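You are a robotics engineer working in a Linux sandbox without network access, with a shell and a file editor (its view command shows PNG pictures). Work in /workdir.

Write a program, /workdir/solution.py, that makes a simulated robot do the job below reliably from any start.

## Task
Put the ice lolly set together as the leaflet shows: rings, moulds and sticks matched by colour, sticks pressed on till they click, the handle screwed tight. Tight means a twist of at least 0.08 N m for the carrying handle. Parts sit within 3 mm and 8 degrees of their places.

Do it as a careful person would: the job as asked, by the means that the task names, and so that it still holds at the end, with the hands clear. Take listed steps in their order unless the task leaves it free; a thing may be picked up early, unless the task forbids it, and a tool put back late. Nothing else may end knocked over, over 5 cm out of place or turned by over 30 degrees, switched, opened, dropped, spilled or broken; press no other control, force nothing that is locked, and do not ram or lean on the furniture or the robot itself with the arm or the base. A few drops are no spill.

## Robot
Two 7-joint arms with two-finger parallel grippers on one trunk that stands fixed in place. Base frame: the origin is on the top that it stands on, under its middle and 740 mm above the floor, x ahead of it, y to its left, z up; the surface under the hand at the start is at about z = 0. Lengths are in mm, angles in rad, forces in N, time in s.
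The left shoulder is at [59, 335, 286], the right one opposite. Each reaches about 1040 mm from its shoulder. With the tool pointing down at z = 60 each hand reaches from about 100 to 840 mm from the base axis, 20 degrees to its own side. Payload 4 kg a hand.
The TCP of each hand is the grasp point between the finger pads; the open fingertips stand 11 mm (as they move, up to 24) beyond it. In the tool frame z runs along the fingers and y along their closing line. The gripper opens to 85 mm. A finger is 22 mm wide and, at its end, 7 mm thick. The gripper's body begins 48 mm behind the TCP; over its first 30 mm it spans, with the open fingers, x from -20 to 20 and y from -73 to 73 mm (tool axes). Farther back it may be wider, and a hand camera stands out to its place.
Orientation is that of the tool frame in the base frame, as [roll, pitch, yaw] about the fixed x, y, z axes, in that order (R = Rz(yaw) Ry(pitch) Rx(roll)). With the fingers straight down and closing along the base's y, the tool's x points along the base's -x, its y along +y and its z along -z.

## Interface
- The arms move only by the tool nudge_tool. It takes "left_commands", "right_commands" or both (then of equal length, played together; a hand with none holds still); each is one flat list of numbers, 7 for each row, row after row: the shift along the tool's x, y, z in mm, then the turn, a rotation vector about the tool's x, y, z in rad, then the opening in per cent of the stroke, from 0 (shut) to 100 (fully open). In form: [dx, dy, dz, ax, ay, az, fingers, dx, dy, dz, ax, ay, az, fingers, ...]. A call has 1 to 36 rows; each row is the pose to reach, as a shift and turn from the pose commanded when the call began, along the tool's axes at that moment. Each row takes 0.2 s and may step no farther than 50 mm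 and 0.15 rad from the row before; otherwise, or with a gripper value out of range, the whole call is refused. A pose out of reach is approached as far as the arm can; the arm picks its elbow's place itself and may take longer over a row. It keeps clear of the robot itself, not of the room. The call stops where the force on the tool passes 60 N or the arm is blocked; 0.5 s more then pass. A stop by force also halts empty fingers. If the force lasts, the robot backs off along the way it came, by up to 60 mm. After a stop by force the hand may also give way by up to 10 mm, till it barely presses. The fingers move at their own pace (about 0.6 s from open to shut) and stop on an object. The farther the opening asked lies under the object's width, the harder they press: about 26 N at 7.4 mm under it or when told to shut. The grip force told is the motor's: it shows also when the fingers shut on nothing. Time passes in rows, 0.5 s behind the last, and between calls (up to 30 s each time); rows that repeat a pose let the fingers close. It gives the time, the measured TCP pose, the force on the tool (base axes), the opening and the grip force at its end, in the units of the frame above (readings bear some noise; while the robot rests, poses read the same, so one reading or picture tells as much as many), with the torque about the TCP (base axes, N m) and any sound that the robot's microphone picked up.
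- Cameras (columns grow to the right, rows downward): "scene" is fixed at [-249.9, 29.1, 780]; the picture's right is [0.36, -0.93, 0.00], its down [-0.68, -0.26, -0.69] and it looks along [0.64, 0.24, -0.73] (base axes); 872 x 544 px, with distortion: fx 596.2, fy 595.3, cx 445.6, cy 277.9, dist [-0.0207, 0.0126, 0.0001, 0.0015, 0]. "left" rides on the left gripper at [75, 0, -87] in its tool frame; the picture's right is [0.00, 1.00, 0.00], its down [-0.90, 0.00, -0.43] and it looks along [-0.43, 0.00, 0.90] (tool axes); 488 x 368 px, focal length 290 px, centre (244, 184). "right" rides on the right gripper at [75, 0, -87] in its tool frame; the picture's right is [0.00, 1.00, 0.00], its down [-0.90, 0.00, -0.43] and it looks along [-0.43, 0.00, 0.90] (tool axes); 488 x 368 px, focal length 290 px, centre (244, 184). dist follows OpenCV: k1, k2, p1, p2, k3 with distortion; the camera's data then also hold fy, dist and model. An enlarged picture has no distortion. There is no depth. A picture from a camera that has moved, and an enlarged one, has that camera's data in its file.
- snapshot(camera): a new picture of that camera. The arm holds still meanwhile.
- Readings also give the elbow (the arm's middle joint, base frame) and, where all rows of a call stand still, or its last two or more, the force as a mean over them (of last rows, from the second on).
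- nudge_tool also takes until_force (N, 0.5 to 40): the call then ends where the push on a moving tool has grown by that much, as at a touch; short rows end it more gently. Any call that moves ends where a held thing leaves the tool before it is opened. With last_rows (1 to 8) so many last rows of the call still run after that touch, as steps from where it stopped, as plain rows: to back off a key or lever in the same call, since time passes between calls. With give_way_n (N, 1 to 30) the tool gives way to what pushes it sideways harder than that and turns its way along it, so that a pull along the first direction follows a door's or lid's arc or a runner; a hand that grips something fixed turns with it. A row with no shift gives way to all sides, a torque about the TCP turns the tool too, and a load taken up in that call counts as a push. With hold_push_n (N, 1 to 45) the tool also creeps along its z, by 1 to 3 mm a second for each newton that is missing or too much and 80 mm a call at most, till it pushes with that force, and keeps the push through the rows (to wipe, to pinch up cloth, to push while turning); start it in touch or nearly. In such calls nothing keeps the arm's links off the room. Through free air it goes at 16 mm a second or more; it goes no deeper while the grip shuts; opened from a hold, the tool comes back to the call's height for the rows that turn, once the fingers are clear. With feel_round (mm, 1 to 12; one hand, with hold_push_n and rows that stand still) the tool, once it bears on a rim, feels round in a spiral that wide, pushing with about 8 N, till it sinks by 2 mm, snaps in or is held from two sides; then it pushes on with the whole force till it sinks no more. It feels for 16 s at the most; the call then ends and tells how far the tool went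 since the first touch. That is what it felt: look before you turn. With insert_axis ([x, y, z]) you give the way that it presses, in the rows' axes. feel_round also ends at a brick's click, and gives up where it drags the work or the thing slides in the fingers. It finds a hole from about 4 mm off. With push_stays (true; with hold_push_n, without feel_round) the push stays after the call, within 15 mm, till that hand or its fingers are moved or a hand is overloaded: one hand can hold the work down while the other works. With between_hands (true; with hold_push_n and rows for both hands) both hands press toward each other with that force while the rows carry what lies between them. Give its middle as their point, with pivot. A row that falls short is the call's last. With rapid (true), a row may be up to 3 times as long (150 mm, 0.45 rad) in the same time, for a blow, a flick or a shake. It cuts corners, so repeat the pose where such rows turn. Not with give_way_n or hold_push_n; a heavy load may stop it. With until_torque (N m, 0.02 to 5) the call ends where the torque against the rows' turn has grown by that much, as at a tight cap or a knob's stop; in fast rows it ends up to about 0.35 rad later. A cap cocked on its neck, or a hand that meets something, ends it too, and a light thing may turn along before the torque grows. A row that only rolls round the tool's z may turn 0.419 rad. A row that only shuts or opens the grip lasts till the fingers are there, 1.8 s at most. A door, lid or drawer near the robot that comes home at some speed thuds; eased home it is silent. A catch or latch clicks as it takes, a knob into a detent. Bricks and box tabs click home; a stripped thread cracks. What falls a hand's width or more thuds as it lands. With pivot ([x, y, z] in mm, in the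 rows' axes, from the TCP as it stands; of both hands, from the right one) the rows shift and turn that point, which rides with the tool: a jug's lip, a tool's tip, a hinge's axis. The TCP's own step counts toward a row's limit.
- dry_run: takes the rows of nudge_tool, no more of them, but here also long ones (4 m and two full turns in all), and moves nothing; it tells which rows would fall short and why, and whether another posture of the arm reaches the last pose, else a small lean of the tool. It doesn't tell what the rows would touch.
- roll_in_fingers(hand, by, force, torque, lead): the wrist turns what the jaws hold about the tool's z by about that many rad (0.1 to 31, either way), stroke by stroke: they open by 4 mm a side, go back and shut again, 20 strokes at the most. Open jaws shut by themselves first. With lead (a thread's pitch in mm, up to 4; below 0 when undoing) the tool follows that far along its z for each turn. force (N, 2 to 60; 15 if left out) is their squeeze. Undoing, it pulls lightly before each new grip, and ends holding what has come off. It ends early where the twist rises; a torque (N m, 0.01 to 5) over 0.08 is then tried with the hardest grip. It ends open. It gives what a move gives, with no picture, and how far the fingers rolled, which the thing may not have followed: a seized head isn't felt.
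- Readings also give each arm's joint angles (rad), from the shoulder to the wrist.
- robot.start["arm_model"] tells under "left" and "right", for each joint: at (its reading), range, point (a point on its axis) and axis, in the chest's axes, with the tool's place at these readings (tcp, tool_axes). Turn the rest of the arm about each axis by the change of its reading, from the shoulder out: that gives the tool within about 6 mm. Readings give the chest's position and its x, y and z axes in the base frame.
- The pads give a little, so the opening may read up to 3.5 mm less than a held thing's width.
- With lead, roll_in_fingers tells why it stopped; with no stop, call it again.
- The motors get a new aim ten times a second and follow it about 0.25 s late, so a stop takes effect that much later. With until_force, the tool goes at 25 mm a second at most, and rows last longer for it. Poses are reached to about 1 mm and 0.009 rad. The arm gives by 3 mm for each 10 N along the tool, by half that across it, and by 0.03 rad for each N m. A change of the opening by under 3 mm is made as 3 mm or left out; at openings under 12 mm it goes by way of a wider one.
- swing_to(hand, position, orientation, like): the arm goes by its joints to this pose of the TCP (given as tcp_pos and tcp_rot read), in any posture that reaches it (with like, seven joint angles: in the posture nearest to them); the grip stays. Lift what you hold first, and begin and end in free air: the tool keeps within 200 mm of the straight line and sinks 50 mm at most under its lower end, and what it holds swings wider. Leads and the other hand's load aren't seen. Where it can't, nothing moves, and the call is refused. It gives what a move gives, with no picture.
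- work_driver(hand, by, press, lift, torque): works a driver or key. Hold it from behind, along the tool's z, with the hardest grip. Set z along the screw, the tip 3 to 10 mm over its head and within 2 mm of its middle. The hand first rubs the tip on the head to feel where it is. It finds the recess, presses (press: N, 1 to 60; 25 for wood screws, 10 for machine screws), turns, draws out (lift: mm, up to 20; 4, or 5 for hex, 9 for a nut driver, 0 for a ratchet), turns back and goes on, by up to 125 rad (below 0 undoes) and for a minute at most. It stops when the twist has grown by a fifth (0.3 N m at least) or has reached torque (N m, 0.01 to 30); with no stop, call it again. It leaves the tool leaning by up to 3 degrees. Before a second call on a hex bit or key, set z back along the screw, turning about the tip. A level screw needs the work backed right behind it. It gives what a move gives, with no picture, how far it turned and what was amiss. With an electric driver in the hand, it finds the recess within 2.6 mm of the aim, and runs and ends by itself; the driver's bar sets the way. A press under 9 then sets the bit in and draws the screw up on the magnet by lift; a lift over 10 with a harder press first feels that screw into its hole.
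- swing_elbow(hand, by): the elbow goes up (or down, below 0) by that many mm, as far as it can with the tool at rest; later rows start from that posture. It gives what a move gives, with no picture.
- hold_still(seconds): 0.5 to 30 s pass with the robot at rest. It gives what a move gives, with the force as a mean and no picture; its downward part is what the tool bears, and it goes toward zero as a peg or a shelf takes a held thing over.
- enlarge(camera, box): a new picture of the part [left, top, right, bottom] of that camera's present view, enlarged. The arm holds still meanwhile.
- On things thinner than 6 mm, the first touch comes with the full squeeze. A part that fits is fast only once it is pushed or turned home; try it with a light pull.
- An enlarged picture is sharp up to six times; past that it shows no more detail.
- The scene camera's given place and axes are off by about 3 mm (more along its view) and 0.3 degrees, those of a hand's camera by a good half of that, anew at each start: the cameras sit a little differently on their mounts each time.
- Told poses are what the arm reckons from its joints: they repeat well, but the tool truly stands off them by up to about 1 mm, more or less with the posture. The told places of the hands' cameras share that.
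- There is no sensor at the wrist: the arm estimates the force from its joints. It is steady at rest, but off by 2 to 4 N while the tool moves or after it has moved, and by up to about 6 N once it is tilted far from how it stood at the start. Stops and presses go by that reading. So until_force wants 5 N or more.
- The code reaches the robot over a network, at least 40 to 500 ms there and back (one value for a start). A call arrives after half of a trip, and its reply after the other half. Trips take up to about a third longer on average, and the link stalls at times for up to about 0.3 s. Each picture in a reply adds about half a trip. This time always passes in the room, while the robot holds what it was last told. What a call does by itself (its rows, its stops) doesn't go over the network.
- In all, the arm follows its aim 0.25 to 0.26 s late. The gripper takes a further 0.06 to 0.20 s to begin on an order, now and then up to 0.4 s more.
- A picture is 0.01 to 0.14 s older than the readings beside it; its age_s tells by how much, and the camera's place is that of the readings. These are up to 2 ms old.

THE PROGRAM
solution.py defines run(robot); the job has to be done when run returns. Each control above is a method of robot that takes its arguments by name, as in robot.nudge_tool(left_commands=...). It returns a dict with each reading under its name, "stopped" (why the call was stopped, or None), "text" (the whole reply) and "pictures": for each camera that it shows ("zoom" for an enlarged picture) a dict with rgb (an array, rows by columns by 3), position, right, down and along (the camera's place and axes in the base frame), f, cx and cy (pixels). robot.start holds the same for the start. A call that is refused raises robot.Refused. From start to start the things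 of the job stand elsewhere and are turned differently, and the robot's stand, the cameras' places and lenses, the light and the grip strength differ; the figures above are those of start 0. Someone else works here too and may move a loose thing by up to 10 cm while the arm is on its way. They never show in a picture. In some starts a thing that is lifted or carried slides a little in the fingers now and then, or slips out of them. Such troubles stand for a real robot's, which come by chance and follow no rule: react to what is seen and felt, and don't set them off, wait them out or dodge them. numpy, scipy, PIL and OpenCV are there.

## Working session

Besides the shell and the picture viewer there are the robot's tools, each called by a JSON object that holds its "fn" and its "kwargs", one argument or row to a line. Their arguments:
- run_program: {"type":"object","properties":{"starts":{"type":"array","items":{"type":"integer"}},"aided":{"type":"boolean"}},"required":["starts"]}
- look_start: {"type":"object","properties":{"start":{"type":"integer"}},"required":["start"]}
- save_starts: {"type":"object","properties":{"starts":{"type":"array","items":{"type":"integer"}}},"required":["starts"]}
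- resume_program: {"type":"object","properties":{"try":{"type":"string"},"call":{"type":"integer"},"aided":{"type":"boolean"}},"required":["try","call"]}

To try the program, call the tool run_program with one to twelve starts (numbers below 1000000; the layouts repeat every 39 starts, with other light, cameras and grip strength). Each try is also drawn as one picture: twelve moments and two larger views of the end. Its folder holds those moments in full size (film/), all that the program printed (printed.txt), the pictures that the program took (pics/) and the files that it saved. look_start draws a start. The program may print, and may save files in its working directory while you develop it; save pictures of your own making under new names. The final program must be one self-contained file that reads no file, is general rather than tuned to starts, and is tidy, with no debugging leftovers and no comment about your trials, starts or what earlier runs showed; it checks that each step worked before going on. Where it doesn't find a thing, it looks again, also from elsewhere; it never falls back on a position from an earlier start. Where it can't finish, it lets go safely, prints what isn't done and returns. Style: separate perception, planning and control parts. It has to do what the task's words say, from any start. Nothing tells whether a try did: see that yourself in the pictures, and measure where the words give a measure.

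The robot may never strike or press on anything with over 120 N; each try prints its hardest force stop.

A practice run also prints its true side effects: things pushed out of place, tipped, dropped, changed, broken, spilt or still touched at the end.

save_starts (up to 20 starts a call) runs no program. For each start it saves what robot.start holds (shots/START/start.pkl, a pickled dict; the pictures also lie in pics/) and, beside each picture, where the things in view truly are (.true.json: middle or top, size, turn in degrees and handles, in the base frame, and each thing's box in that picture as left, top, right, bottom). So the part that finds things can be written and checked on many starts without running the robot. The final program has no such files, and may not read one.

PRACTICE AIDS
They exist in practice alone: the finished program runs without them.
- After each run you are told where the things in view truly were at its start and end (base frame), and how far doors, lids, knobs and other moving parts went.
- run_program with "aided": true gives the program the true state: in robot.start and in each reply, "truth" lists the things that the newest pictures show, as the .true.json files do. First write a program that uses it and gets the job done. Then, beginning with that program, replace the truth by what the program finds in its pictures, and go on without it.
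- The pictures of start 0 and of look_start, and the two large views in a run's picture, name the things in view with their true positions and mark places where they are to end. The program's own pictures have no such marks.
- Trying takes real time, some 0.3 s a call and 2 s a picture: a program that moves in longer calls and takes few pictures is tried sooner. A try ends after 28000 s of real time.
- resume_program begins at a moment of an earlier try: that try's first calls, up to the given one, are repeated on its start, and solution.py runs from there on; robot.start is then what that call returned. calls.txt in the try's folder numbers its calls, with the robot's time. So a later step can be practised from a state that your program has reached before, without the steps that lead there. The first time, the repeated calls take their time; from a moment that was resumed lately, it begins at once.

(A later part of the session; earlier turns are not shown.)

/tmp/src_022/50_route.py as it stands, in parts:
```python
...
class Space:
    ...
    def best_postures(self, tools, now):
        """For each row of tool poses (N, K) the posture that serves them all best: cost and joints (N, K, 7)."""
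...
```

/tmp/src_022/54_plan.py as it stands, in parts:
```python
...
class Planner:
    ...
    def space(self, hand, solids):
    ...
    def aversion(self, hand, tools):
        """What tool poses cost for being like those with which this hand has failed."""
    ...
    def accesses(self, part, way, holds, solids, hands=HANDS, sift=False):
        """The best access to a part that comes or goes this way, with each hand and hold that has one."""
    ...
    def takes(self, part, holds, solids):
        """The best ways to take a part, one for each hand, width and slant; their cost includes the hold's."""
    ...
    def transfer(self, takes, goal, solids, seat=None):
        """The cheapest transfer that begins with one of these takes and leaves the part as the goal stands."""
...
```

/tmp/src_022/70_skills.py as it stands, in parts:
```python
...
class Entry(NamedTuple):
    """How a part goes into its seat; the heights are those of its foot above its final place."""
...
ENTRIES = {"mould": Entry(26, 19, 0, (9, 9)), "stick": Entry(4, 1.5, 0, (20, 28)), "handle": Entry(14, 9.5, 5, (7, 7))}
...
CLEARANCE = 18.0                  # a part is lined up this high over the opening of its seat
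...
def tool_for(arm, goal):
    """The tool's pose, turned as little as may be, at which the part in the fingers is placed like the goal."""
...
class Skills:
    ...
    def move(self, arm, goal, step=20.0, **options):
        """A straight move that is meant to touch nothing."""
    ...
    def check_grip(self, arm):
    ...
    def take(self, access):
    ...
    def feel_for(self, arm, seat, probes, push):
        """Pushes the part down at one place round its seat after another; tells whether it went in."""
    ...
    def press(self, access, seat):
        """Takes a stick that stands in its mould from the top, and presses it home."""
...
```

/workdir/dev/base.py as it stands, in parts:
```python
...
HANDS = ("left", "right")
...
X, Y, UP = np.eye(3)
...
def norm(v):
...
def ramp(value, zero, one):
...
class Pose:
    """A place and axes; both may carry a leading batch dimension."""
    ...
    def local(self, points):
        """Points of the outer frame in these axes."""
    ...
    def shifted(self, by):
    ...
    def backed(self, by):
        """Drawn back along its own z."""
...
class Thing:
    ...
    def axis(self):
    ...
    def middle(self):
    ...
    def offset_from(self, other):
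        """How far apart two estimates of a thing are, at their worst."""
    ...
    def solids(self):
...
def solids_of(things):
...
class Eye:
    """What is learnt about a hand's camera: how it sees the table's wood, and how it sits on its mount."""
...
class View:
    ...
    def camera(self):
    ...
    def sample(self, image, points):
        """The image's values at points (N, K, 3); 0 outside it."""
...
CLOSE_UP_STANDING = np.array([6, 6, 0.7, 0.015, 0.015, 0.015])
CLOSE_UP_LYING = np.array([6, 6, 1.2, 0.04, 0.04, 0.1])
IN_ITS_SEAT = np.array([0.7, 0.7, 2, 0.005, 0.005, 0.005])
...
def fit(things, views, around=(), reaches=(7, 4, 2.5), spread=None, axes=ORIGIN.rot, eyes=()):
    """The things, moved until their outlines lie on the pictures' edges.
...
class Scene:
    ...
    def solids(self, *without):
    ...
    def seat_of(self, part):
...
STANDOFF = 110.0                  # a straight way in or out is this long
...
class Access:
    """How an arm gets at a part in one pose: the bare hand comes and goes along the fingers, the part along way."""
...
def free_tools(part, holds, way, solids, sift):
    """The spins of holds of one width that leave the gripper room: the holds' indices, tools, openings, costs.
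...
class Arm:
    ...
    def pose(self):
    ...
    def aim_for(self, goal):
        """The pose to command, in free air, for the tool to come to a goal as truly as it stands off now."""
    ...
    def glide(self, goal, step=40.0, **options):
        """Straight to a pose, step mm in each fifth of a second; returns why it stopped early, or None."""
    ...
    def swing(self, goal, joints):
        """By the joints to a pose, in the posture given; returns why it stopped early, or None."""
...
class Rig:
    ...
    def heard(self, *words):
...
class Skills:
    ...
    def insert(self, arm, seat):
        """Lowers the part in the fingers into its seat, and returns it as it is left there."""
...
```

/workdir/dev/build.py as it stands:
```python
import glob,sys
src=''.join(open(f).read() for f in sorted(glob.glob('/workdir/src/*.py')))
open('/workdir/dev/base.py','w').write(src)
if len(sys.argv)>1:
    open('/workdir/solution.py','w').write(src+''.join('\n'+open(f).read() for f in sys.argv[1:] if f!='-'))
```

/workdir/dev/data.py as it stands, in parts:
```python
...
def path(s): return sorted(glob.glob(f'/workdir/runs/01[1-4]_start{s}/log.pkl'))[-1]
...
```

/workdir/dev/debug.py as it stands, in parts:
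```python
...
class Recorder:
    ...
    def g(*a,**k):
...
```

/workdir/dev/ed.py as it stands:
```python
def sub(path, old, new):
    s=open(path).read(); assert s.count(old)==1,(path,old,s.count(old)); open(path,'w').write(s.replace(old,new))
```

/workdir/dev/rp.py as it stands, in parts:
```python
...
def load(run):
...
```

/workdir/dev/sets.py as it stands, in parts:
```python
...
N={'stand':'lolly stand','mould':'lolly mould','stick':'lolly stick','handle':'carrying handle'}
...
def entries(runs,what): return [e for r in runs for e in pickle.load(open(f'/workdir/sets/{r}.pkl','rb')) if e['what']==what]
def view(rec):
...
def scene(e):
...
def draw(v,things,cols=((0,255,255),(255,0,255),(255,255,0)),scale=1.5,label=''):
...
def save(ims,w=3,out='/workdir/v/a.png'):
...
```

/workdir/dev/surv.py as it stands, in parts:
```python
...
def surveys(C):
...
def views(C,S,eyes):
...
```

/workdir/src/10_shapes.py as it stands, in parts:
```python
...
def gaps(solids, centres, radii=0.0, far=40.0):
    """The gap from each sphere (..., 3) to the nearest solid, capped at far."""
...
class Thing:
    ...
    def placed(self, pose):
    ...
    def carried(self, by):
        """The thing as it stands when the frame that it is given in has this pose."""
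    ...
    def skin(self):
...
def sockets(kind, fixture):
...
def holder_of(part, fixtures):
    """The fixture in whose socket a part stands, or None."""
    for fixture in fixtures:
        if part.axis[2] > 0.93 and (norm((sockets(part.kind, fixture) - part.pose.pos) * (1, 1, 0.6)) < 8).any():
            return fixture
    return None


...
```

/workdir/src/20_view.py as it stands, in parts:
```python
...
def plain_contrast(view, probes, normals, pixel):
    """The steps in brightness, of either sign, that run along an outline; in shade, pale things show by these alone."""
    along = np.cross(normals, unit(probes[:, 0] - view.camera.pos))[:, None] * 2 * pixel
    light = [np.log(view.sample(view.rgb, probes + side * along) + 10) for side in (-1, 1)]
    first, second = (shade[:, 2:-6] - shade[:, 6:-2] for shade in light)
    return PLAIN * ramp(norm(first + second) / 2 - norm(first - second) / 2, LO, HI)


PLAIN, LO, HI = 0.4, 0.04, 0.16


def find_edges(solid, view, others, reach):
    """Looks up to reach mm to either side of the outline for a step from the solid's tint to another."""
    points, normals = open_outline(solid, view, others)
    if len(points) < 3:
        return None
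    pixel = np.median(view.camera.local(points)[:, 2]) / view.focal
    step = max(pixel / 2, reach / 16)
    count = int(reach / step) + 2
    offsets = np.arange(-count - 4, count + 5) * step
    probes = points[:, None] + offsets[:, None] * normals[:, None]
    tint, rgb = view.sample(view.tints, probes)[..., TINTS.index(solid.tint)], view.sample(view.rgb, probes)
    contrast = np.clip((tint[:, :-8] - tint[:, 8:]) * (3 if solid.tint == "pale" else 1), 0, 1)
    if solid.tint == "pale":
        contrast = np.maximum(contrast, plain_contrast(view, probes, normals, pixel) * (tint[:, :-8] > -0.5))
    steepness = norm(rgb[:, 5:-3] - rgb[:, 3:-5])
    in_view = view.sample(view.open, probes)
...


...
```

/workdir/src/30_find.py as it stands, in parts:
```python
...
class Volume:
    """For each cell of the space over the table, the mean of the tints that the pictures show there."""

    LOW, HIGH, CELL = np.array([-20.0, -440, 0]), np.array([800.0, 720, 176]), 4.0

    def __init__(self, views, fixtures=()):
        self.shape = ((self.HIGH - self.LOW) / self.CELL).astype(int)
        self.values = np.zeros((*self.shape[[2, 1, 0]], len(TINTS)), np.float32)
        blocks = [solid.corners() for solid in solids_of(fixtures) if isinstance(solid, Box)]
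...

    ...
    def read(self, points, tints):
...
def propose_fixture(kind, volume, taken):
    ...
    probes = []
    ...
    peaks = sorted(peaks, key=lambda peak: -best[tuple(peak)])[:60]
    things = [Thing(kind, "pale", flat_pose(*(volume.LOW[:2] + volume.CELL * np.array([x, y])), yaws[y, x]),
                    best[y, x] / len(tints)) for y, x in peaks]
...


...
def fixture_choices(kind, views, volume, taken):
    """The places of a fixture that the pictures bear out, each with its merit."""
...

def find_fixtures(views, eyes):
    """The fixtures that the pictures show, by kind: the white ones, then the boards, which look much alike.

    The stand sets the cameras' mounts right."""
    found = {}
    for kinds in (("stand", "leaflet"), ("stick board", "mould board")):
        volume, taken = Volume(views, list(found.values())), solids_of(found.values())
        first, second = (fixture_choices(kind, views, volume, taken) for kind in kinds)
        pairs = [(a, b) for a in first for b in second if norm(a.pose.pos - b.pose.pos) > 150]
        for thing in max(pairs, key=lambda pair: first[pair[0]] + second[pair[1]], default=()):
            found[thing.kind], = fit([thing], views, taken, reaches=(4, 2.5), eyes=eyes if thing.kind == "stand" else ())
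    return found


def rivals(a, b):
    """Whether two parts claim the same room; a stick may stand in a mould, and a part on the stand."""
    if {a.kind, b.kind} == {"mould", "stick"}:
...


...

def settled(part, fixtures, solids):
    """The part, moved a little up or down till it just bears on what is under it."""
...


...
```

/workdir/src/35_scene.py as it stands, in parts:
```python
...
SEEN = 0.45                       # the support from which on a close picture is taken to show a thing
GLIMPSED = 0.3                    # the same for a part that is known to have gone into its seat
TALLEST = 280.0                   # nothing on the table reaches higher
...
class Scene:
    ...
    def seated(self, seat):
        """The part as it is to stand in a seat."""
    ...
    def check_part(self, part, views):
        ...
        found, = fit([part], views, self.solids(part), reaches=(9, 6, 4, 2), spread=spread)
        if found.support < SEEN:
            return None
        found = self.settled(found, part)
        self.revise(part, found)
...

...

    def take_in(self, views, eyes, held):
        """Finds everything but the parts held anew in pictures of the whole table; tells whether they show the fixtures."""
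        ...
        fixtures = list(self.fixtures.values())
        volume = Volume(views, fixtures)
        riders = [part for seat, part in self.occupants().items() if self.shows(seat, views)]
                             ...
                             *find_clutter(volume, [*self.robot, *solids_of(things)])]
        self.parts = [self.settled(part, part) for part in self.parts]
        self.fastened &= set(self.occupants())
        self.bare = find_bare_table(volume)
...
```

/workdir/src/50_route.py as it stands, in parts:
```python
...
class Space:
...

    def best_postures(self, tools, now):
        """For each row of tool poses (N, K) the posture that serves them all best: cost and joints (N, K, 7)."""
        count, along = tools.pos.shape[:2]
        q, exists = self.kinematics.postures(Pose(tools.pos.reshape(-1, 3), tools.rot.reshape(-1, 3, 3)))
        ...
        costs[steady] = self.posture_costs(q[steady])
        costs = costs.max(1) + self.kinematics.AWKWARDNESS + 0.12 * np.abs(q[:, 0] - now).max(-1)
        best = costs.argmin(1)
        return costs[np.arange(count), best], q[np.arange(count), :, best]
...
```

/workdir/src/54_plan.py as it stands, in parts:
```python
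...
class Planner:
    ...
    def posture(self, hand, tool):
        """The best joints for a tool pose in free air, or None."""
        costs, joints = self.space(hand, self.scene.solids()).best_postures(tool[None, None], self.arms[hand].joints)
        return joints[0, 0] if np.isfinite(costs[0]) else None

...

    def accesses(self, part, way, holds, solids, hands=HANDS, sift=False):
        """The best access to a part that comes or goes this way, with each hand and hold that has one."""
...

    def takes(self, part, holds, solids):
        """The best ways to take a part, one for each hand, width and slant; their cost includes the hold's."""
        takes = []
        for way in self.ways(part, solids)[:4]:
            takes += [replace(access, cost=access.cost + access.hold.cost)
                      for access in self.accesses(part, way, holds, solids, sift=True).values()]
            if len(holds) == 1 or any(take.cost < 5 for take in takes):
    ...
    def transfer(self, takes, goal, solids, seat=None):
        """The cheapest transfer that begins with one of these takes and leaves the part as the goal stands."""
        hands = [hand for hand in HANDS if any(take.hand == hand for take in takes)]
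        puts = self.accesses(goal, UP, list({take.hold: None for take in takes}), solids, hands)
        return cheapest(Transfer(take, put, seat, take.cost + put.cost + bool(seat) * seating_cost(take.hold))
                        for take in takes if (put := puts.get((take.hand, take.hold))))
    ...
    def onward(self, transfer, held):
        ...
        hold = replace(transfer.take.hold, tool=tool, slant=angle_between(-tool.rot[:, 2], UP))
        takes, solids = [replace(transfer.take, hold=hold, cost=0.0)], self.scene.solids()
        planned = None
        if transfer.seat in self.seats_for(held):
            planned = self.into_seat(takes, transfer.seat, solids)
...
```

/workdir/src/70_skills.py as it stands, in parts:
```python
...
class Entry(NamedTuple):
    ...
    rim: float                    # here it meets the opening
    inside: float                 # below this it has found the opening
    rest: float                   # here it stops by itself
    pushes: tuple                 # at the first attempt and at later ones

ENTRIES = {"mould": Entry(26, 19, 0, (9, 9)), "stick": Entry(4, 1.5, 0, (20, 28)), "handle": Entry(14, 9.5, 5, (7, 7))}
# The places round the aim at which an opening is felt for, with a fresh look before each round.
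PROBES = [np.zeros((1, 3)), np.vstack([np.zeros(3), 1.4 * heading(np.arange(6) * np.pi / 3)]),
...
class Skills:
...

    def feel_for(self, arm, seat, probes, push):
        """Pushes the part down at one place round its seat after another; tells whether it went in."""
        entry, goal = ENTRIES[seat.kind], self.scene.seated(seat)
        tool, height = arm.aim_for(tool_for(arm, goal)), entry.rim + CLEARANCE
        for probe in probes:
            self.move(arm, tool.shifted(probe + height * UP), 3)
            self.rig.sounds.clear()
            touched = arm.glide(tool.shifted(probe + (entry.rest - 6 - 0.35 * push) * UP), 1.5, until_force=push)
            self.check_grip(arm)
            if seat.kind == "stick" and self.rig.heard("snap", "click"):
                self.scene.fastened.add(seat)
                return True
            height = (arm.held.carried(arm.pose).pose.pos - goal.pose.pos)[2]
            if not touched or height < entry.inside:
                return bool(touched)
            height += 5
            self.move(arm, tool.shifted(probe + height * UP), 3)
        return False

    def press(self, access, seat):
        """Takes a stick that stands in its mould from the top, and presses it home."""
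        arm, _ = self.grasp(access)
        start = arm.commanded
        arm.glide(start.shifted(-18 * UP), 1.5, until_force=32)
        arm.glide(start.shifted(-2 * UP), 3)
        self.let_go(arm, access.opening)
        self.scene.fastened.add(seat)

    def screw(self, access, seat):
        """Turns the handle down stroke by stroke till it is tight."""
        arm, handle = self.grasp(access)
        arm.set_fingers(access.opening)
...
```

View /workdir/v/a.png

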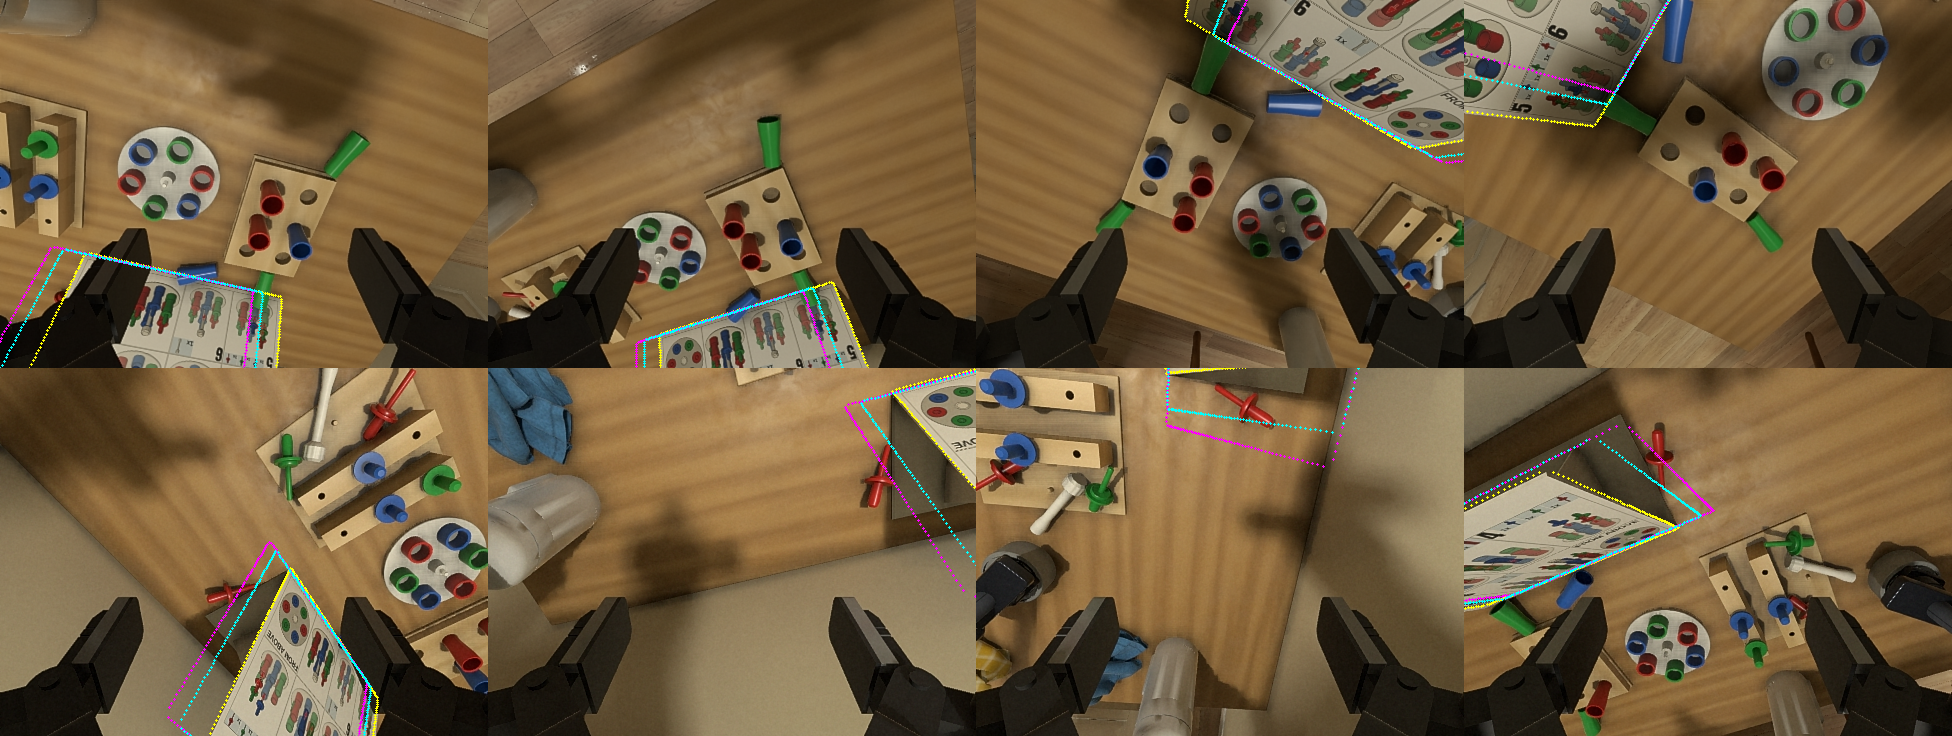

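```bash
cd /workdir && export OMP_NUM_THREADS=1 OPENBLAS_NUM_THREADS=1; python3 - <<'E'
import sys; sys.path.insert(0,'dev')
from ed import sub
s=open('src/30_find.py').read()
a=s.index('def find_fixtures('); b=s.index('def rivals(')
s=s[:a]+'''def find_fixtures(views, eyes):
    """The fixtures that the pictures show, by kind.

    The stand comes first and sets the cameras' mounts right; the boards look much alike and are chosen as a pair."""
    found = {}
    for kinds in (["stand"], ["leaflet"], ["stick board", "mould board"]):
        volume, taken = Volume(views, list(found.values())), solids_of(found.values())
        merits = [fixture_choices(kind, views, volume, taken) for kind in kinds]
        choices = [things for things in itertools.product(*merits)
                   if all(norm(a.pose.pos - b.pose.pos) > 150 for a, b in itertools.combinations(things, 2))]
        for thing in max(choices, key=lambda things: sum(map(dict.get, merits, things)), default=()):
            found[thing.kind], = fit([thing], views, taken, reaches=(4, 2.5), eyes=eyes if thing.kind == "stand" else ())
    return found


'''+s[b:]
open('src/30_find.py','w').write(s)
E
python3 dev/build.py
(python3 dev/t45.py $(seq 0 2 38) > /tmp/a.txt 2>&1 &) ; timeout 570 python3 dev/t45.py $(seq 1 2 38) 021_start9 022_start74 > /tmp/b.txt;  cat /tmp/a.txt /tmp/b.txt
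```

```text
0 st 1.59/0.00 e0.4 | le 1.58/1.05 e2.0 | st 1.38/1.03 e1.1 | mo 1.27/0.91 e1.0 29s
2 st 1.01/0.00 e0.5 | le 1.48/0.95 e1.7 | st 1.38/0.95 e0.9 | mo 1.30/0.93 e0.3 25s
4 st 1.57/0.00 e1.1 | le 1.53/1.00 e1.1 | st 1.20/0.84 e0.3 | mo 1.25/0.95 e0.7 24s
6 st 1.45/0.00 e0.9 | le 1.59/1.05 e1.6 | st 1.34/0.95 e1.1 | mo 1.33/0.98 e1.4 20s
8 st 1.50/0.00 e0.9 | le 1.60/0.95 e1.0 | st 1.52/1.06 e1.0 | mo 1.29/0.96 e0.9 20s
10 st 1.56/0.00 e0.3 | le 1.52/0.99 e0.7 | st 1.43/0.00 e1.0 | mo 1.38/1.01 e0.8 18s
12 st 1.40/0.00 e0.8 | le 1.70/1.12 e0.7 | st 1.43/1.02 e1.1 | mo 1.21/0.96 e0.1 18s
14 st 1.57/0.00 e1.2 | le 1.73/1.10 e1.2 | st 1.26/0.88 e1.2 | mo 1.21/0.96 e0.9 19s
16 st 1.07/0.00 e0.9 | le 1.53/0.95 e1.0 | st 1.42/1.03 e0.8 | mo 1.29/0.97 e0.8 21s
18 st 1.28/0.00 e0.8 | le 1.63/1.14 e2.0 | st 1.25/0.87 e0.8 | mo 1.24/0.82 e0.7 22s
20 st 1.35/0.00 e0.8 | le 1.67/1.06 e1.3 | st 1.25/0.88 e0.9 | mo 1.19/0.94 e0.6 21s
22 st 1.55/0.00 e0.6 | le 1.60/1.02 e1.9 | st 1.28/0.87 e0.8 | mo 1.32/0.90 e0.7 21s
24 st 1.40/0.00 e0.7 | le 1.63/0.99 e2.1 | st 1.27/0.83 e1.7 | mo 1.27/1.00 e0.8 24s
26 st 1.45/0.00 e0.8 | le 1.61/1.05 e0.7 | st 1.36/0.96 e1.1 | mo 1.21/0.89 e0.4 27s
28 st 1.48/0.00 e1.2 | le 1.46/1.00 e2.9 | st 1.44/0.00 e1.6 | mo 1.25/0.94 e1.1 22s
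30 st 1.32/0.00 e0.7 | le 1.66/1.00 e0.5 | st 1.34/0.90 e0.3 | mo 1.30/1.05 e0.3 25s
32 st 1.43/0.00 e1.2 | le 1.59/1.01 e0.7 | st 1.36/0.85 e1.0 | mo 1.26/1.09 e1.9 25s
34 st 1.53/0.00 e1.7 | le 1.46/0.97 e0.9 | st 1.32/0.94 e1.5 | mo 1.34/0.97 e1.0 26s
36 st 1.30/0.00 e0.7 | le 1.54/1.09 e2.0 | st 1.32/0.94 e0.7 | mo 1.21/0.99 e0.9 28s
38 st 1.21/0.00 e1.8 | le 1.67/1.07 e1.1 | st 1.38/0.98 e2.0 | mo 1.24/1.00 e1.7 29s
1 st 1.09/0.00 e0.6 | le 1.47/0.99 e1.3 | st 1.34/0.00 e1.3 | mo 1.37/0.91 e1.0 30s
3 st 1.45/0.00 e2.0 | le 1.48/0.99 e2.3 | st 1.21/0.80 e1.5 | mo 1.29/0.84 e1.7 25s
5 st 1.57/0.00 e1.9 | le 1.56/1.10 e2.3 | st 1.34/0.84 e2.0 | mo 1.24/0.91 e2.2 19s
7 st 1.51/0.00 e2.0 | le 1.43/0.94 e2.8 | st 1.30/0.90 e1.4 | mo 1.23/0.92 e2.5 19s
9 st 1.40/0.00 e0.3 | le 1.30/0.82 e2.6 | st 1.34/0.93 e1.6 | mo 1.29/0.89 e0.8 20s
11 st 1.35/0.00 e1.0 | le 1.61/1.02 e1.5 | st 1.29/0.93 e1.2 | mo 1.23/0.90 e1.2 20s
13 st 1.11/0.00 e0.7 | le 1.43/0.93 e2.5 | st 1.36/1.07 e0.8 | mo 1.29/0.95 e1.2 19s
15 st 1.50/0.00 e0.8 | le 1.49/0.88 e1.7 | st 1.31/0.93 e1.0 | mo 1.26/0.96 e0.6 19s
17 st 1.38/0.00 e0.5 | le 1.52/1.08 e1.3 | st 1.37/0.00 e1.5 | mo 1.18/0.93 e0.5 20s
19 st 1.23/0.00 e1.6 | le 1.42/0.88 e1.1 | st 1.29/0.87 e1.9 | mo 1.21/0.96 e2.1 20s
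21 st 1.42/0.00 e0.7 | le 1.33/0.97 e3.3 | st 1.39/0.96 e0.7 | mo 1.28/0.93 e1.5 22s
23 st 1.36/0.00 e0.6 | le 1.49/1.01 e2.6 | st 1.35/0.97 e0.9 | mo 1.23/0.99 e0.4 22s
25 st 1.23/0.00 e1.2 | le 1.55/1.15 e3.4 | st 1.40/0.98 e1.3 | mo 1.31/1.05 e1.9 24s
27 st 1.37/0.00 e0.8 | le 1.65/1.01 e1.5 | st 1.28/0.93 e1.1 | mo 1.18/0.84 e0.7 25s
29 st 1.31/0.00 e0.7 | le 1.35/0.00 e2.8 | st 1.32/0.98 e0.6 | mo 1.14/0.81 e0.9 21s
31 st 1.13/0.00 e1.1 | le 1.57/1.07 e2.6 | st 1.43/1.03 e1.5 | mo 1.27/0.95 e1.2 27s
33 st 1.26/0.00 e0.7 | le 1.68/1.08 e1.0 | st 1.37/0.99 e1.3 | mo 1.27/0.93 e1.0 23s
35 st 1.28/0.00 e0.7 | le 1.58/1.08 e1.6 | st 1.39/0.90 e1.7 | mo 1.20/0.98 e0.6 26s
37 st 1.25/0.00 e1.4 | le 1.57/0.99 e1.0 | st 1.32/0.80 e1.8 | mo 1.22/0.97 e0.5 30s
21_start9 st 1.41/0.00 e0.1 | le 1.31/0.81 e2.6 | st 1.31/0.92 e1.5 | mo 1.30/0.88 e0.9 28s
2_start74 st 1.15/0.00 e0.3 | le 1.38/0.94 e3.6 | st 1.41/0.00 e1.5 | mo 1.28/0.97 e0.8 28s
```

```bash
cd /workdir && export OMP_NUM_THREADS=1 OPENBLAS_NUM_THREADS=1; cat > dev/t46.py <<'E'
import sys; sys.path.insert(0,'dev')
from surv import *
ims=[]
for run in sys.argv[1:]:
    C=rp.load(run); SS=surveys(C); eyes={h:Eye() for h in HANDS}; V=views(C,SS[0],eyes)
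    xs,ys=np.meshgrid(np.arange(1200,-400,-3.),np.arange(1100,-800,-3.),indexing='ij'); P=np.stack([xs,ys,0*xs],-1)
    S=[];W=[]
    for v in V:
        w=v.sample(v.open,P)*(v.camera.local(P)[...,2]>0); S.append(np.where(w[...,None]>0.9,v.sample(v.rgb,P),np.nan))
    S=np.array(S); im=np.nan_to_num(np.nanmedian(S,0))[...,::-1].astype(np.uint8).copy(); n=np.isfinite(S[...,0]).sum(0); im[n<2]//=2
    f=lambda x,y:(int((1100-y)/3),int((1200-x)/3))
    cv2.rectangle(im,f(-20,-440),f(800,720),(0,255,255),1)
    for y in (335,-335): cv2.circle(im,f(59,y),283,(255,0,255),1)
    ims.append(im)
cv2.imwrite('v/a.png',np.hstack(ims))
E
python3 dev/t46.py 022_start61 021_start9 022_start75 2>/dev/null
```

```text
(no output)
```

View /workdir/v/a.png

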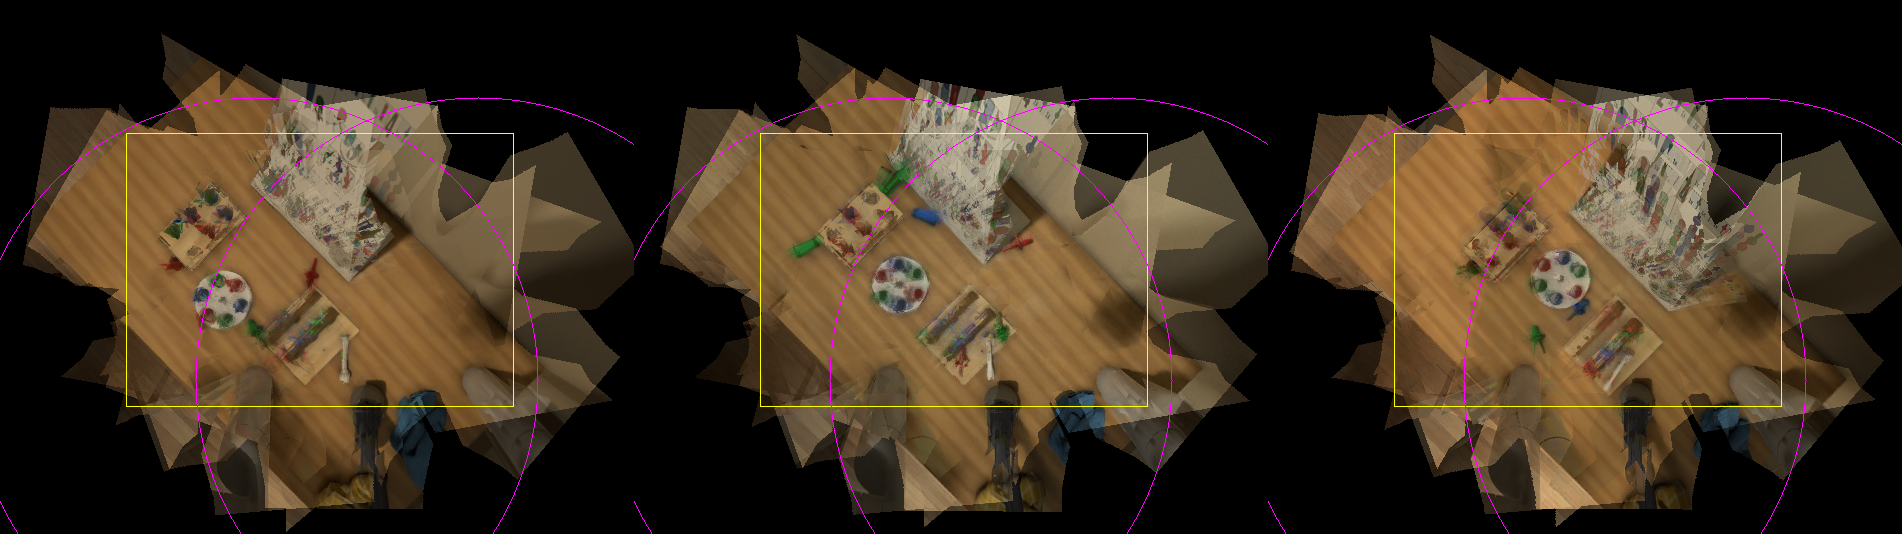

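```bash
cd /workdir && python3 dev/hist.py 022_start61 520 640 'stand' | head -20; python3 - <<'E'
import sys; sys.path.insert(0,'dev')
import rp,numpy as np
C=rp.load('022_start61')
for n in range(586,593):
    name,kw,r=C[n]
    if isinstance(r,str): continue
    print(n,name,r.get('left_tcp_pos'),r.get('left_tcp_rot'),r.get('left_joint angles'),[(t['centre'],t['tilt']) for t in r.get('truth') or [] if 'handle' in t['name']])
E
```

```text
550 nudge 1181 lolly stand [302. 427.  22. 134.] [176.0, 176.0, 44.0]
553 nudge 1185 lolly stand [304. 427.  22. 134.] [176.0, 176.0, 44.0]
569 nudge 1209 lolly stand [303. 429.  22. 135.] [176.0, 176.0, 44.0]
572 nudge 1213 lolly stand [301. 430.  22. 134.] [176.0, 176.0, 44.0]
575 nudge 1217 lolly stand [302. 428.  22. 134.] [176.0, 176.0, 44.0]
581 nudge 1225 lolly stand [305. 424.  22. 135.] [176.0, 176.0, 44.0]
584 nudge 1228 lolly stand [306. 426.  22. 135.] [176.0, 176.0, 44.0]
587 nudge 1232 lolly stand [308. 426.  27. 136.] [176.0, 176.0, 44.0]
588 nudge 1234 lolly stand [307. 426. 116. 136.] [176.0, 176.0, 44.0]
590 swing 1239 lolly stand [ 254.  488.  169. -110.] [176.0, 176.0, 44.0]
591 swing 1244 lolly stand [226. 472.  22. -74.] [176.0, 176.0, 44.0]
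586 nudge_tool [309.5, 402.9, 164.8] [-3.131, 1.006, -1.432] [0.557, 0.614, -0.03, 2.215, 0.761, 1.234, 0.23] [([307.0, 426.0, 102.0], 0)]
587 nudge_tool [310.7, 404.6, 169.4] [-3.124, 1.0, -1.429] [0.552, 0.597, -0.03, 2.217, 0.763, 1.239, 0.243] [([308.0, 427.0, 106.0], 1)]
588 nudge_tool [309.8, 403.8, 258.6] [-3.126, 1.0, -1.429] [0.539, 0.367, -0.049, 2.138, 0.712, 1.47, 0.452] [([307.0, 426.0, 195.0], 1)]
589 nudge_tool [310.0, 403.9, 258.4] [-3.128, 1.002, -1.429] [0.539, 0.368, -0.047, 2.138, 0.712, 1.47, 0.452] [([307.0, 426.0, 195.0], 0)]
590 swing_to [289.9, 428.1, 311.0] [-2.608, 0.063, 0.689] [0.047, 0.131, 0.017, 1.852, 0.351, 1.573, -0.777] [([266.0, 454.0, 240.0], 27)]
591 swing_to [294.9, 460.1, 430.6] [-3.141, 0.0, 2.534] [-0.452, -0.105, 0.051, 1.562, 0.005, 1.684, -2.033] [([300.0, 464.0, 350.0], 10)]
592 snapshot None None None [([300.0, 464.0, 350.0], 10)]
```

```bash
cd /workdir && export OMP_NUM_THREADS=1 OPENBLAS_NUM_THREADS=1; cat > dev/t47.py <<'E'
import sys,glob; sys.path.insert(0,'dev')
from sets import *
rows=[]
for e in entries([f.split('/')[-1][:-4] for f in sorted(glob.glob('sets/02*.pkl'))],'part'):
    sc=scene(e); p=thing(e['thing']); p=min(sc.parts,key=lambda q:q.offset_from(p) if q.kind==p.kind else 1e9)
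    if sc.seat_of(p): continue
    V=[view(r) for r in e['views']]; spread=CLOSE_UP_STANDING if p.axis[2]>0.99 else CLOSE_UP_LYING
    f,=fit([p],V,sc.solids(p),reaches=(9,6,4,2),spread=spread); g,=fit([f],V[-1:],sc.solids(p),reaches=(2.5,),spread=IN_ITS_SEAT)
    rec=e['views'][-1]; err=min([norm(f.middle-t['centre']) for t in rec['truth'] if t['name']==N[p.kind]],default=99)
    rows.append((rec['run'][9:],rec['n'],p.kind,e['caller'],len(V),round(f.support,2),round(g.support,2),round(err,1),round(np.degrees(np.arccos(p.axis[2])))))
print(len(rows))
for r in rows:
    if r[5]<0.62 or r[6]<0.55 or r[7]>4.5: print(*r)
E
python3 dev/t47.py
```

```text
429
39 299 stick grasp 2 0.48 0.0 80.4 73
43 297 stick put 1 0.87 0.89 5.1 73
45 278 stick grasp 1 0.27 0.24 7.1 111
51 40 mould grasp 1 0.76 0.76 11.8 1
51 43 mould grasp 2 0.68 0.72 11.5 1
61 503 handle grasp 1 0.82 0.82 14.0 90
61 506 handle grasp 2 0.78 0.8 13.3 90
74 357 stick put 1 0.11 0.12 23.5 73
75 324 stick grasp 1 0.44 0.43 15.5 174
75 522 handle grasp 1 0.32 0.33 281.1 91
75 562 handle grasp 1 0.16 0.17 541.1 64
75 606 handle grasp 1 0.13 0.14 600.0 122
75 645 handle grasp 1 0.24 0.24 571.6 10
75 848 handle grasp 1 0.16 0.18 288.7 53
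```

```bash
cd /workdir && export OMP_NUM_THREADS=1 OPENBLAS_NUM_THREADS=1; cat > dev/t48.py <<'E'
import sys,glob; sys.path.insert(0,'dev')
from sets import *
ims=[]
for run,n in (('022_start51',43),('022_start75',324),('022_start45',278),('022_start74',357)):
    e=[e for e in entries([run],'part') if e['views'][-1]['n']==n][0]; p=thing(e['thing']); rec=e['views'][-1]
    t=min([t for t in rec['truth'] if t['name']==N[p.kind]],key=lambda t:norm(p.middle-t['centre'])); print(run,p.middle.round(),p.axis.round(2),t['centre'],t['tilt'])
    ims.append(draw(view(e['views'][0]),[p],scale=1.3,label=run))
save(ims,w=2)
E
python3 dev/t48.py; python3 dev/surv.py 022_start51 022_start75
```

```text
022_start51 [616. 419.  58.] [0.01 0.01 1.  ] [615.0, 416.0, 47.0] 0
022_start75 [168.  66.  75.] [-0.08  0.05 -1.  ] [175.0, 68.0, 59.0] 0
022_start45 [100. 237.  23.] [-0.86 -0.36 -0.36] [91.0, 256.0, 23.0] 111
022_start74 [600. 620.  18.] [-0.67  0.67  0.3 ] [624.0, 636.0, 18.0] 73
start51 0/4 True 13 H e1.4 s0.93
start75 0/16 True 13 H e1.9 s0.92
```

View /workdir/v/a.png

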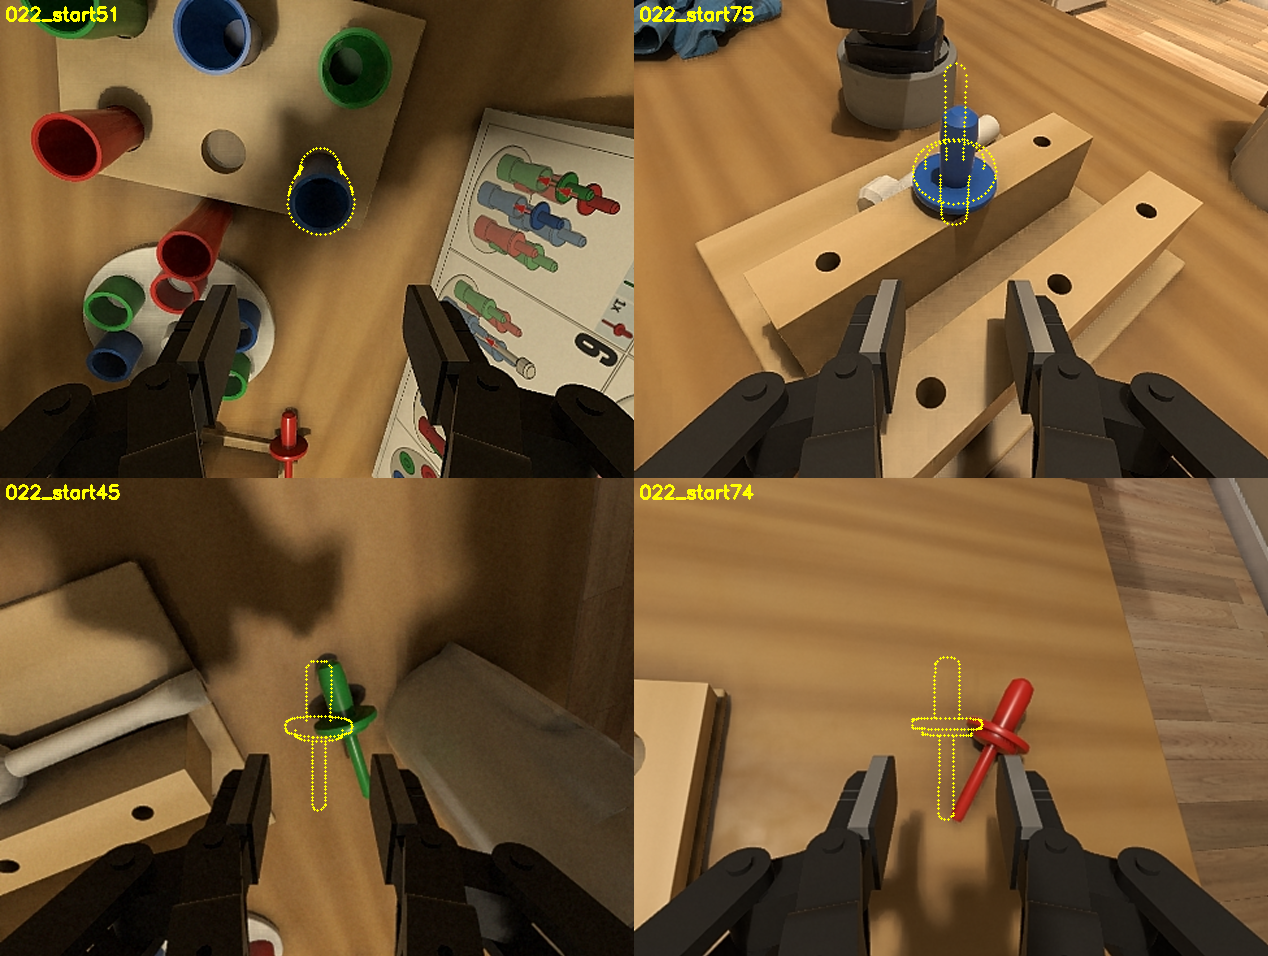

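```bash
cd /workdir && export OMP_NUM_THREADS=1 OPENBLAS_NUM_THREADS=1; python3 - <<'E'
import sys; sys.path.insert(0,'dev')
from ed import sub
# --- sockets
sub('src/10_shapes.py','''        if part.axis[2] > 0.93 and (norm((sockets(part.kind, fixture) - part.pose.pos) * (1, 1, 0.6)) < 8).any():
''','''        leeway = (8, 8, 13 if fixture.kind == "stand" else 22)
        if part.axis[2] > 0.93 and (norm((sockets(part.kind, fixture) - part.pose.pos) / leeway) < 1).any():
''')
# --- plain edges, tidy
sub('src/20_view.py','''    return PLAIN * ramp(norm(first + second) / 2 - norm(first - second) / 2, LO, HI)


PLAIN, LO, HI = 0.4, 0.04, 0.16
''','''    return 0.4 * ramp(norm(first + second) - norm(first - second), 0.08, 0.32)
''')
sub('src/20_view.py','''plain_contrast(view, probes, normals, pixel) * (tint[:, :-8] > -0.5))''','''plain_contrast(view, probes, normals, pixel))''')
# --- wide volume
sub('src/30_find.py','''    LOW, HIGH, CELL = np.array([-20.0, -440, 0]), np.array([800.0, 720, 176]), 4.0

    def __init__(self, views, fixtures=()):
        self.shape = ((self.HIGH - self.LOW) / self.CELL).astype(int)
''','''    USUAL, WIDE = np.array([[(-20, -440, 0), (800, 720, 176)], [(-220, -520, 0), (980, 1040, 176)]], float)
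    CELL = 4.0

    def __init__(self, views, fixtures, wide=False):
        self.low, high = self.WIDE if wide else self.USUAL
        self.shape = ((high - self.low) / self.CELL).astype(int)
''')
s=open('src/30_find.py').read().replace('self.LOW','self.low').replace('volume.LOW','volume.low'); open('src/30_find.py','w').write(s)
sub('src/30_find.py','''def settled(part, fixtures, solids):''','''def brought_down(part, views, fixtures, solids):
    """A part that seems to hover, as one seen from afar may, is put on what is under it if the pictures allow."""
    drop = gaps(solids, part.skin()).min()
    if drop < 4 or holder_of(part, fixtures):
        return part
    lower, = fit([part.placed(part.pose.shifted(-drop * UP))], views, solids, (9, 6, 4, 2.5), CLOSE_UP_LYING)
    return lower if lower.support > part.support - 0.1 else part


def settled(part, fixtures, solids):''')
sub('src/35_scene.py','''    def take_in(self, views, eyes, held):''','''    def take_in(self, views, eyes, held, wide):''')
sub('src/35_scene.py','''Volume(views, fixtures)''','''Volume(views, fixtures, wide)''')
sub('src/35_scene.py','''        self.parts = [self.settled(part, part) for part in self.parts]
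''','''        self.parts = [self.settled(brought_down(part, views, fixtures, self.solids(part)), part) for part in self.parts]
''')
sub('src/35_scene.py','''        if found.support < SEEN:
            return None
''','''        newest, = fit([found], views[-1:], self.solids(part), reaches=(2.5,), spread=IN_ITS_SEAT)
        if found.support < SEEN or newest.support < GLIMPSED:
            return None
''')
sub('src/35_scene.py','''GLIMPSED = 0.3                    # the same for a part that is known to have gone into its seat''','''GLIMPSED = 0.3                    # the same for a part that is known to have been there''')
# --- posture change while carrying
sub('src/50_route.py','''    def best_postures(self, tools, now):
        """For each row of tool poses (N, K) the posture that serves them all best: cost and joints (N, K, 7)."""
''','''    def best_postures(self, tools, before, laden=False):
        """For each row of tool poses (N, K) the posture that serves them all best: cost and joints (N, K, 7).

        The arm comes from the joints before (N, 7); with a load it isn't to swing far."""
''')
sub('src/50_route.py','''        costs = costs.max(1) + self.kinematics.AWKWARDNESS + 0.12 * np.abs(q[:, 0] - now).max(-1)
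''','''        swing = np.abs(q[:, 0] - before[:, None])
        costs = costs.max(1) + self.kinematics.AWKWARDNESS + 0.12 * swing.max(-1)
        costs += laden * np.maximum(swing[..., :6].max(-1) - 1.2, 0)
''')
s=open('src/54_plan.py').read()
a=s.index('    def accesses('); b=s.index('    def takes(')
s=s[:a]+'''    def accesses(self, part, way, origins, solids, laden):
        """The best access to a part that comes or goes this way, with each hand and hold that has one.

        origins has, for the hands and holds in question, the joints that the arm comes from."""
        found = {}
        for width in sorted({hold.width for _, hold in origins}):
            holds = list({hold: None for _, hold in origins if hold.width == width})
            index, tools, openings, costs = free_tools(part, holds, way, solids, sift=not laden)
            ends = Pose(np.stack([tools.pos, tools.backed(STANDOFF).pos, tools.pos + STANDOFF * way], 1),
                        np.repeat(tools.rot[:, None], 3, 1))
            for hand in HANDS:
                if mine := [k for k, which in enumerate(index) if (hand, holds[which]) in origins]:
                    before = np.array([origins[hand, holds[which]] for which in index[mine]])
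                    totals, joints = self.space(hand, solids).best_postures(ends[mine], before, laden)
                    totals += costs[mine] + self.aversion(hand, tools[mine])
                    for n in sorted(np.flatnonzero(np.isfinite(totals)), key=lambda n: -totals[n]):
                        k, hold = mine[n], holds[index[mine[n]]]
                        found[hand, hold] = Access(hand, part, hold, tools[k], openings[k], way, *joints[n, 1:], totals[n])
        return found

'''+s[b:]
open('src/54_plan.py','w').write(s)
sub('src/54_plan.py','''        takes = []
        for way''','''        takes, origins = [], {(hand, hold): self.arms[hand].joints for hand in HANDS for hold in holds}
        for way''')
sub('src/54_plan.py','''self.accesses(part, way, holds, solids, sift=True)''','''self.accesses(part, way, origins, solids, laden=False)''')
sub('src/54_plan.py','''        hands = [hand for hand in HANDS if any(take.hand == hand for take in takes)]
        puts = self.accesses(goal, UP, list({take.hold: None for take in takes}), solids, hands)
''','''        puts = self.accesses(goal, UP, {(take.hand, take.hold): take.lifted for take in takes}, solids, laden=True)
''')
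sub('src/54_plan.py','''        costs, joints = self.space(hand, self.scene.solids()).best_postures(tool[None, None], self.arms[hand].joints)
''','''        space = self.space(hand, self.scene.solids())
        costs, joints = space.best_postures(tool[None, None], self.arms[hand].joints[None])
''')
sub('src/54_plan.py','''        takes, solids = [replace(transfer.take, hold=hold, cost=0.0)], self.scene.solids()
        planned = None
''','''        takes = [replace(transfer.take, hold=hold, lifted=self.arms[transfer.take.hand].joints, cost=0.0)]
        solids, planned = self.scene.solids(), None
''')
# --- insertion
s=open('src/70_skills.py').read()
a=s.index('    def feel_for('); b=s.index('    def press(')
s=s[:a]+'''    def feel_for(self, arm, seat, probes, push):
        """Pushes the part down at one place round its seat after another; tells whether it went in."""
        entry, goal = ENTRIES[seat.kind], self.scene.seated(seat)
        tool, rim, clear = arm.aim_for(tool_for(arm, goal)), entry.rim, entry.rim + CLEARANCE

        def touch_down(place):
            """The height of the part's foot where it bears on something, or None."""
            self.move(arm, tool.shifted(place + clear * UP), 3)
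            self.rig.sounds.clear()
            lowest = rim - entry.sinking[1] - 3 - 0.35 * push
            touched = arm.glide(tool.shifted(place + lowest * UP), 1.5, until_force=push)
            self.check_grip(arm)
            return (arm.held.carried(arm.pose).pose.pos - goal.pose.pos)[2] if touched else None

        if seat.kind == "handle":             # it sinks so little that the stud's top is felt first, off the middle
            rim = touch_down(6 * tool.rot[:, 1])
            if rim is None or abs(rim - entry.rim) > 10:
                return False
            clear = rim + 5
        for probe in probes:
            self.move(arm, arm.commanded.shifted((tool.pos + clear * UP - arm.commanded.pos) * UP), 3)
            height = touch_down(probe)
            if seat.kind == "stick" and self.rig.heard("snap", "click"):
                self.scene.fastened.add(seat)
                return True
            if height is None or rim - height > entry.sinking[0]:
                return height is not None and rim - height < entry.sinking[1]
            clear = max(height, rim) + 5
        return False

'''+s[b:]
open('src/70_skills.py','w').write(s)
sub('src/70_skills.py','''    inside: float                 # below this it has found the opening
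''','''    sinking: tuple                # from there it sinks at least and at most so far if it has found it
''')
sub('src/70_skills.py','''ENTRIES = {"mould": Entry(26, 19, 0, (9, 9)), "stick": Entry(4, 1.5, 0, (20, 28)), "handle": Entry(14, 9.5, 5, (7, 7))}
''','''ENTRIES = {"mould": Entry(26, (7, 34), 0, (9, 9)), "stick": Entry(4, (2.5, 12), 0, (20, 28)),
           "handle": Entry(14, (5.5, 12.5), 5, (7, 7))}
''')
E
grep -n "lowest" src/70_skills.py
```

```text
260:            lowest = rim - entry.sinking[1] - 3 - 0.35 * push
261:            touched = arm.glide(tool.shifted(place + lowest * UP), 1.5, until_force=push)
339:        lowest = arm.held.carried(arm.pose).skin()[:, 2].min()
340:        arm.glide(arm.commanded.shifted(-(lowest + 3) * UP), 3, until_force=5)
```

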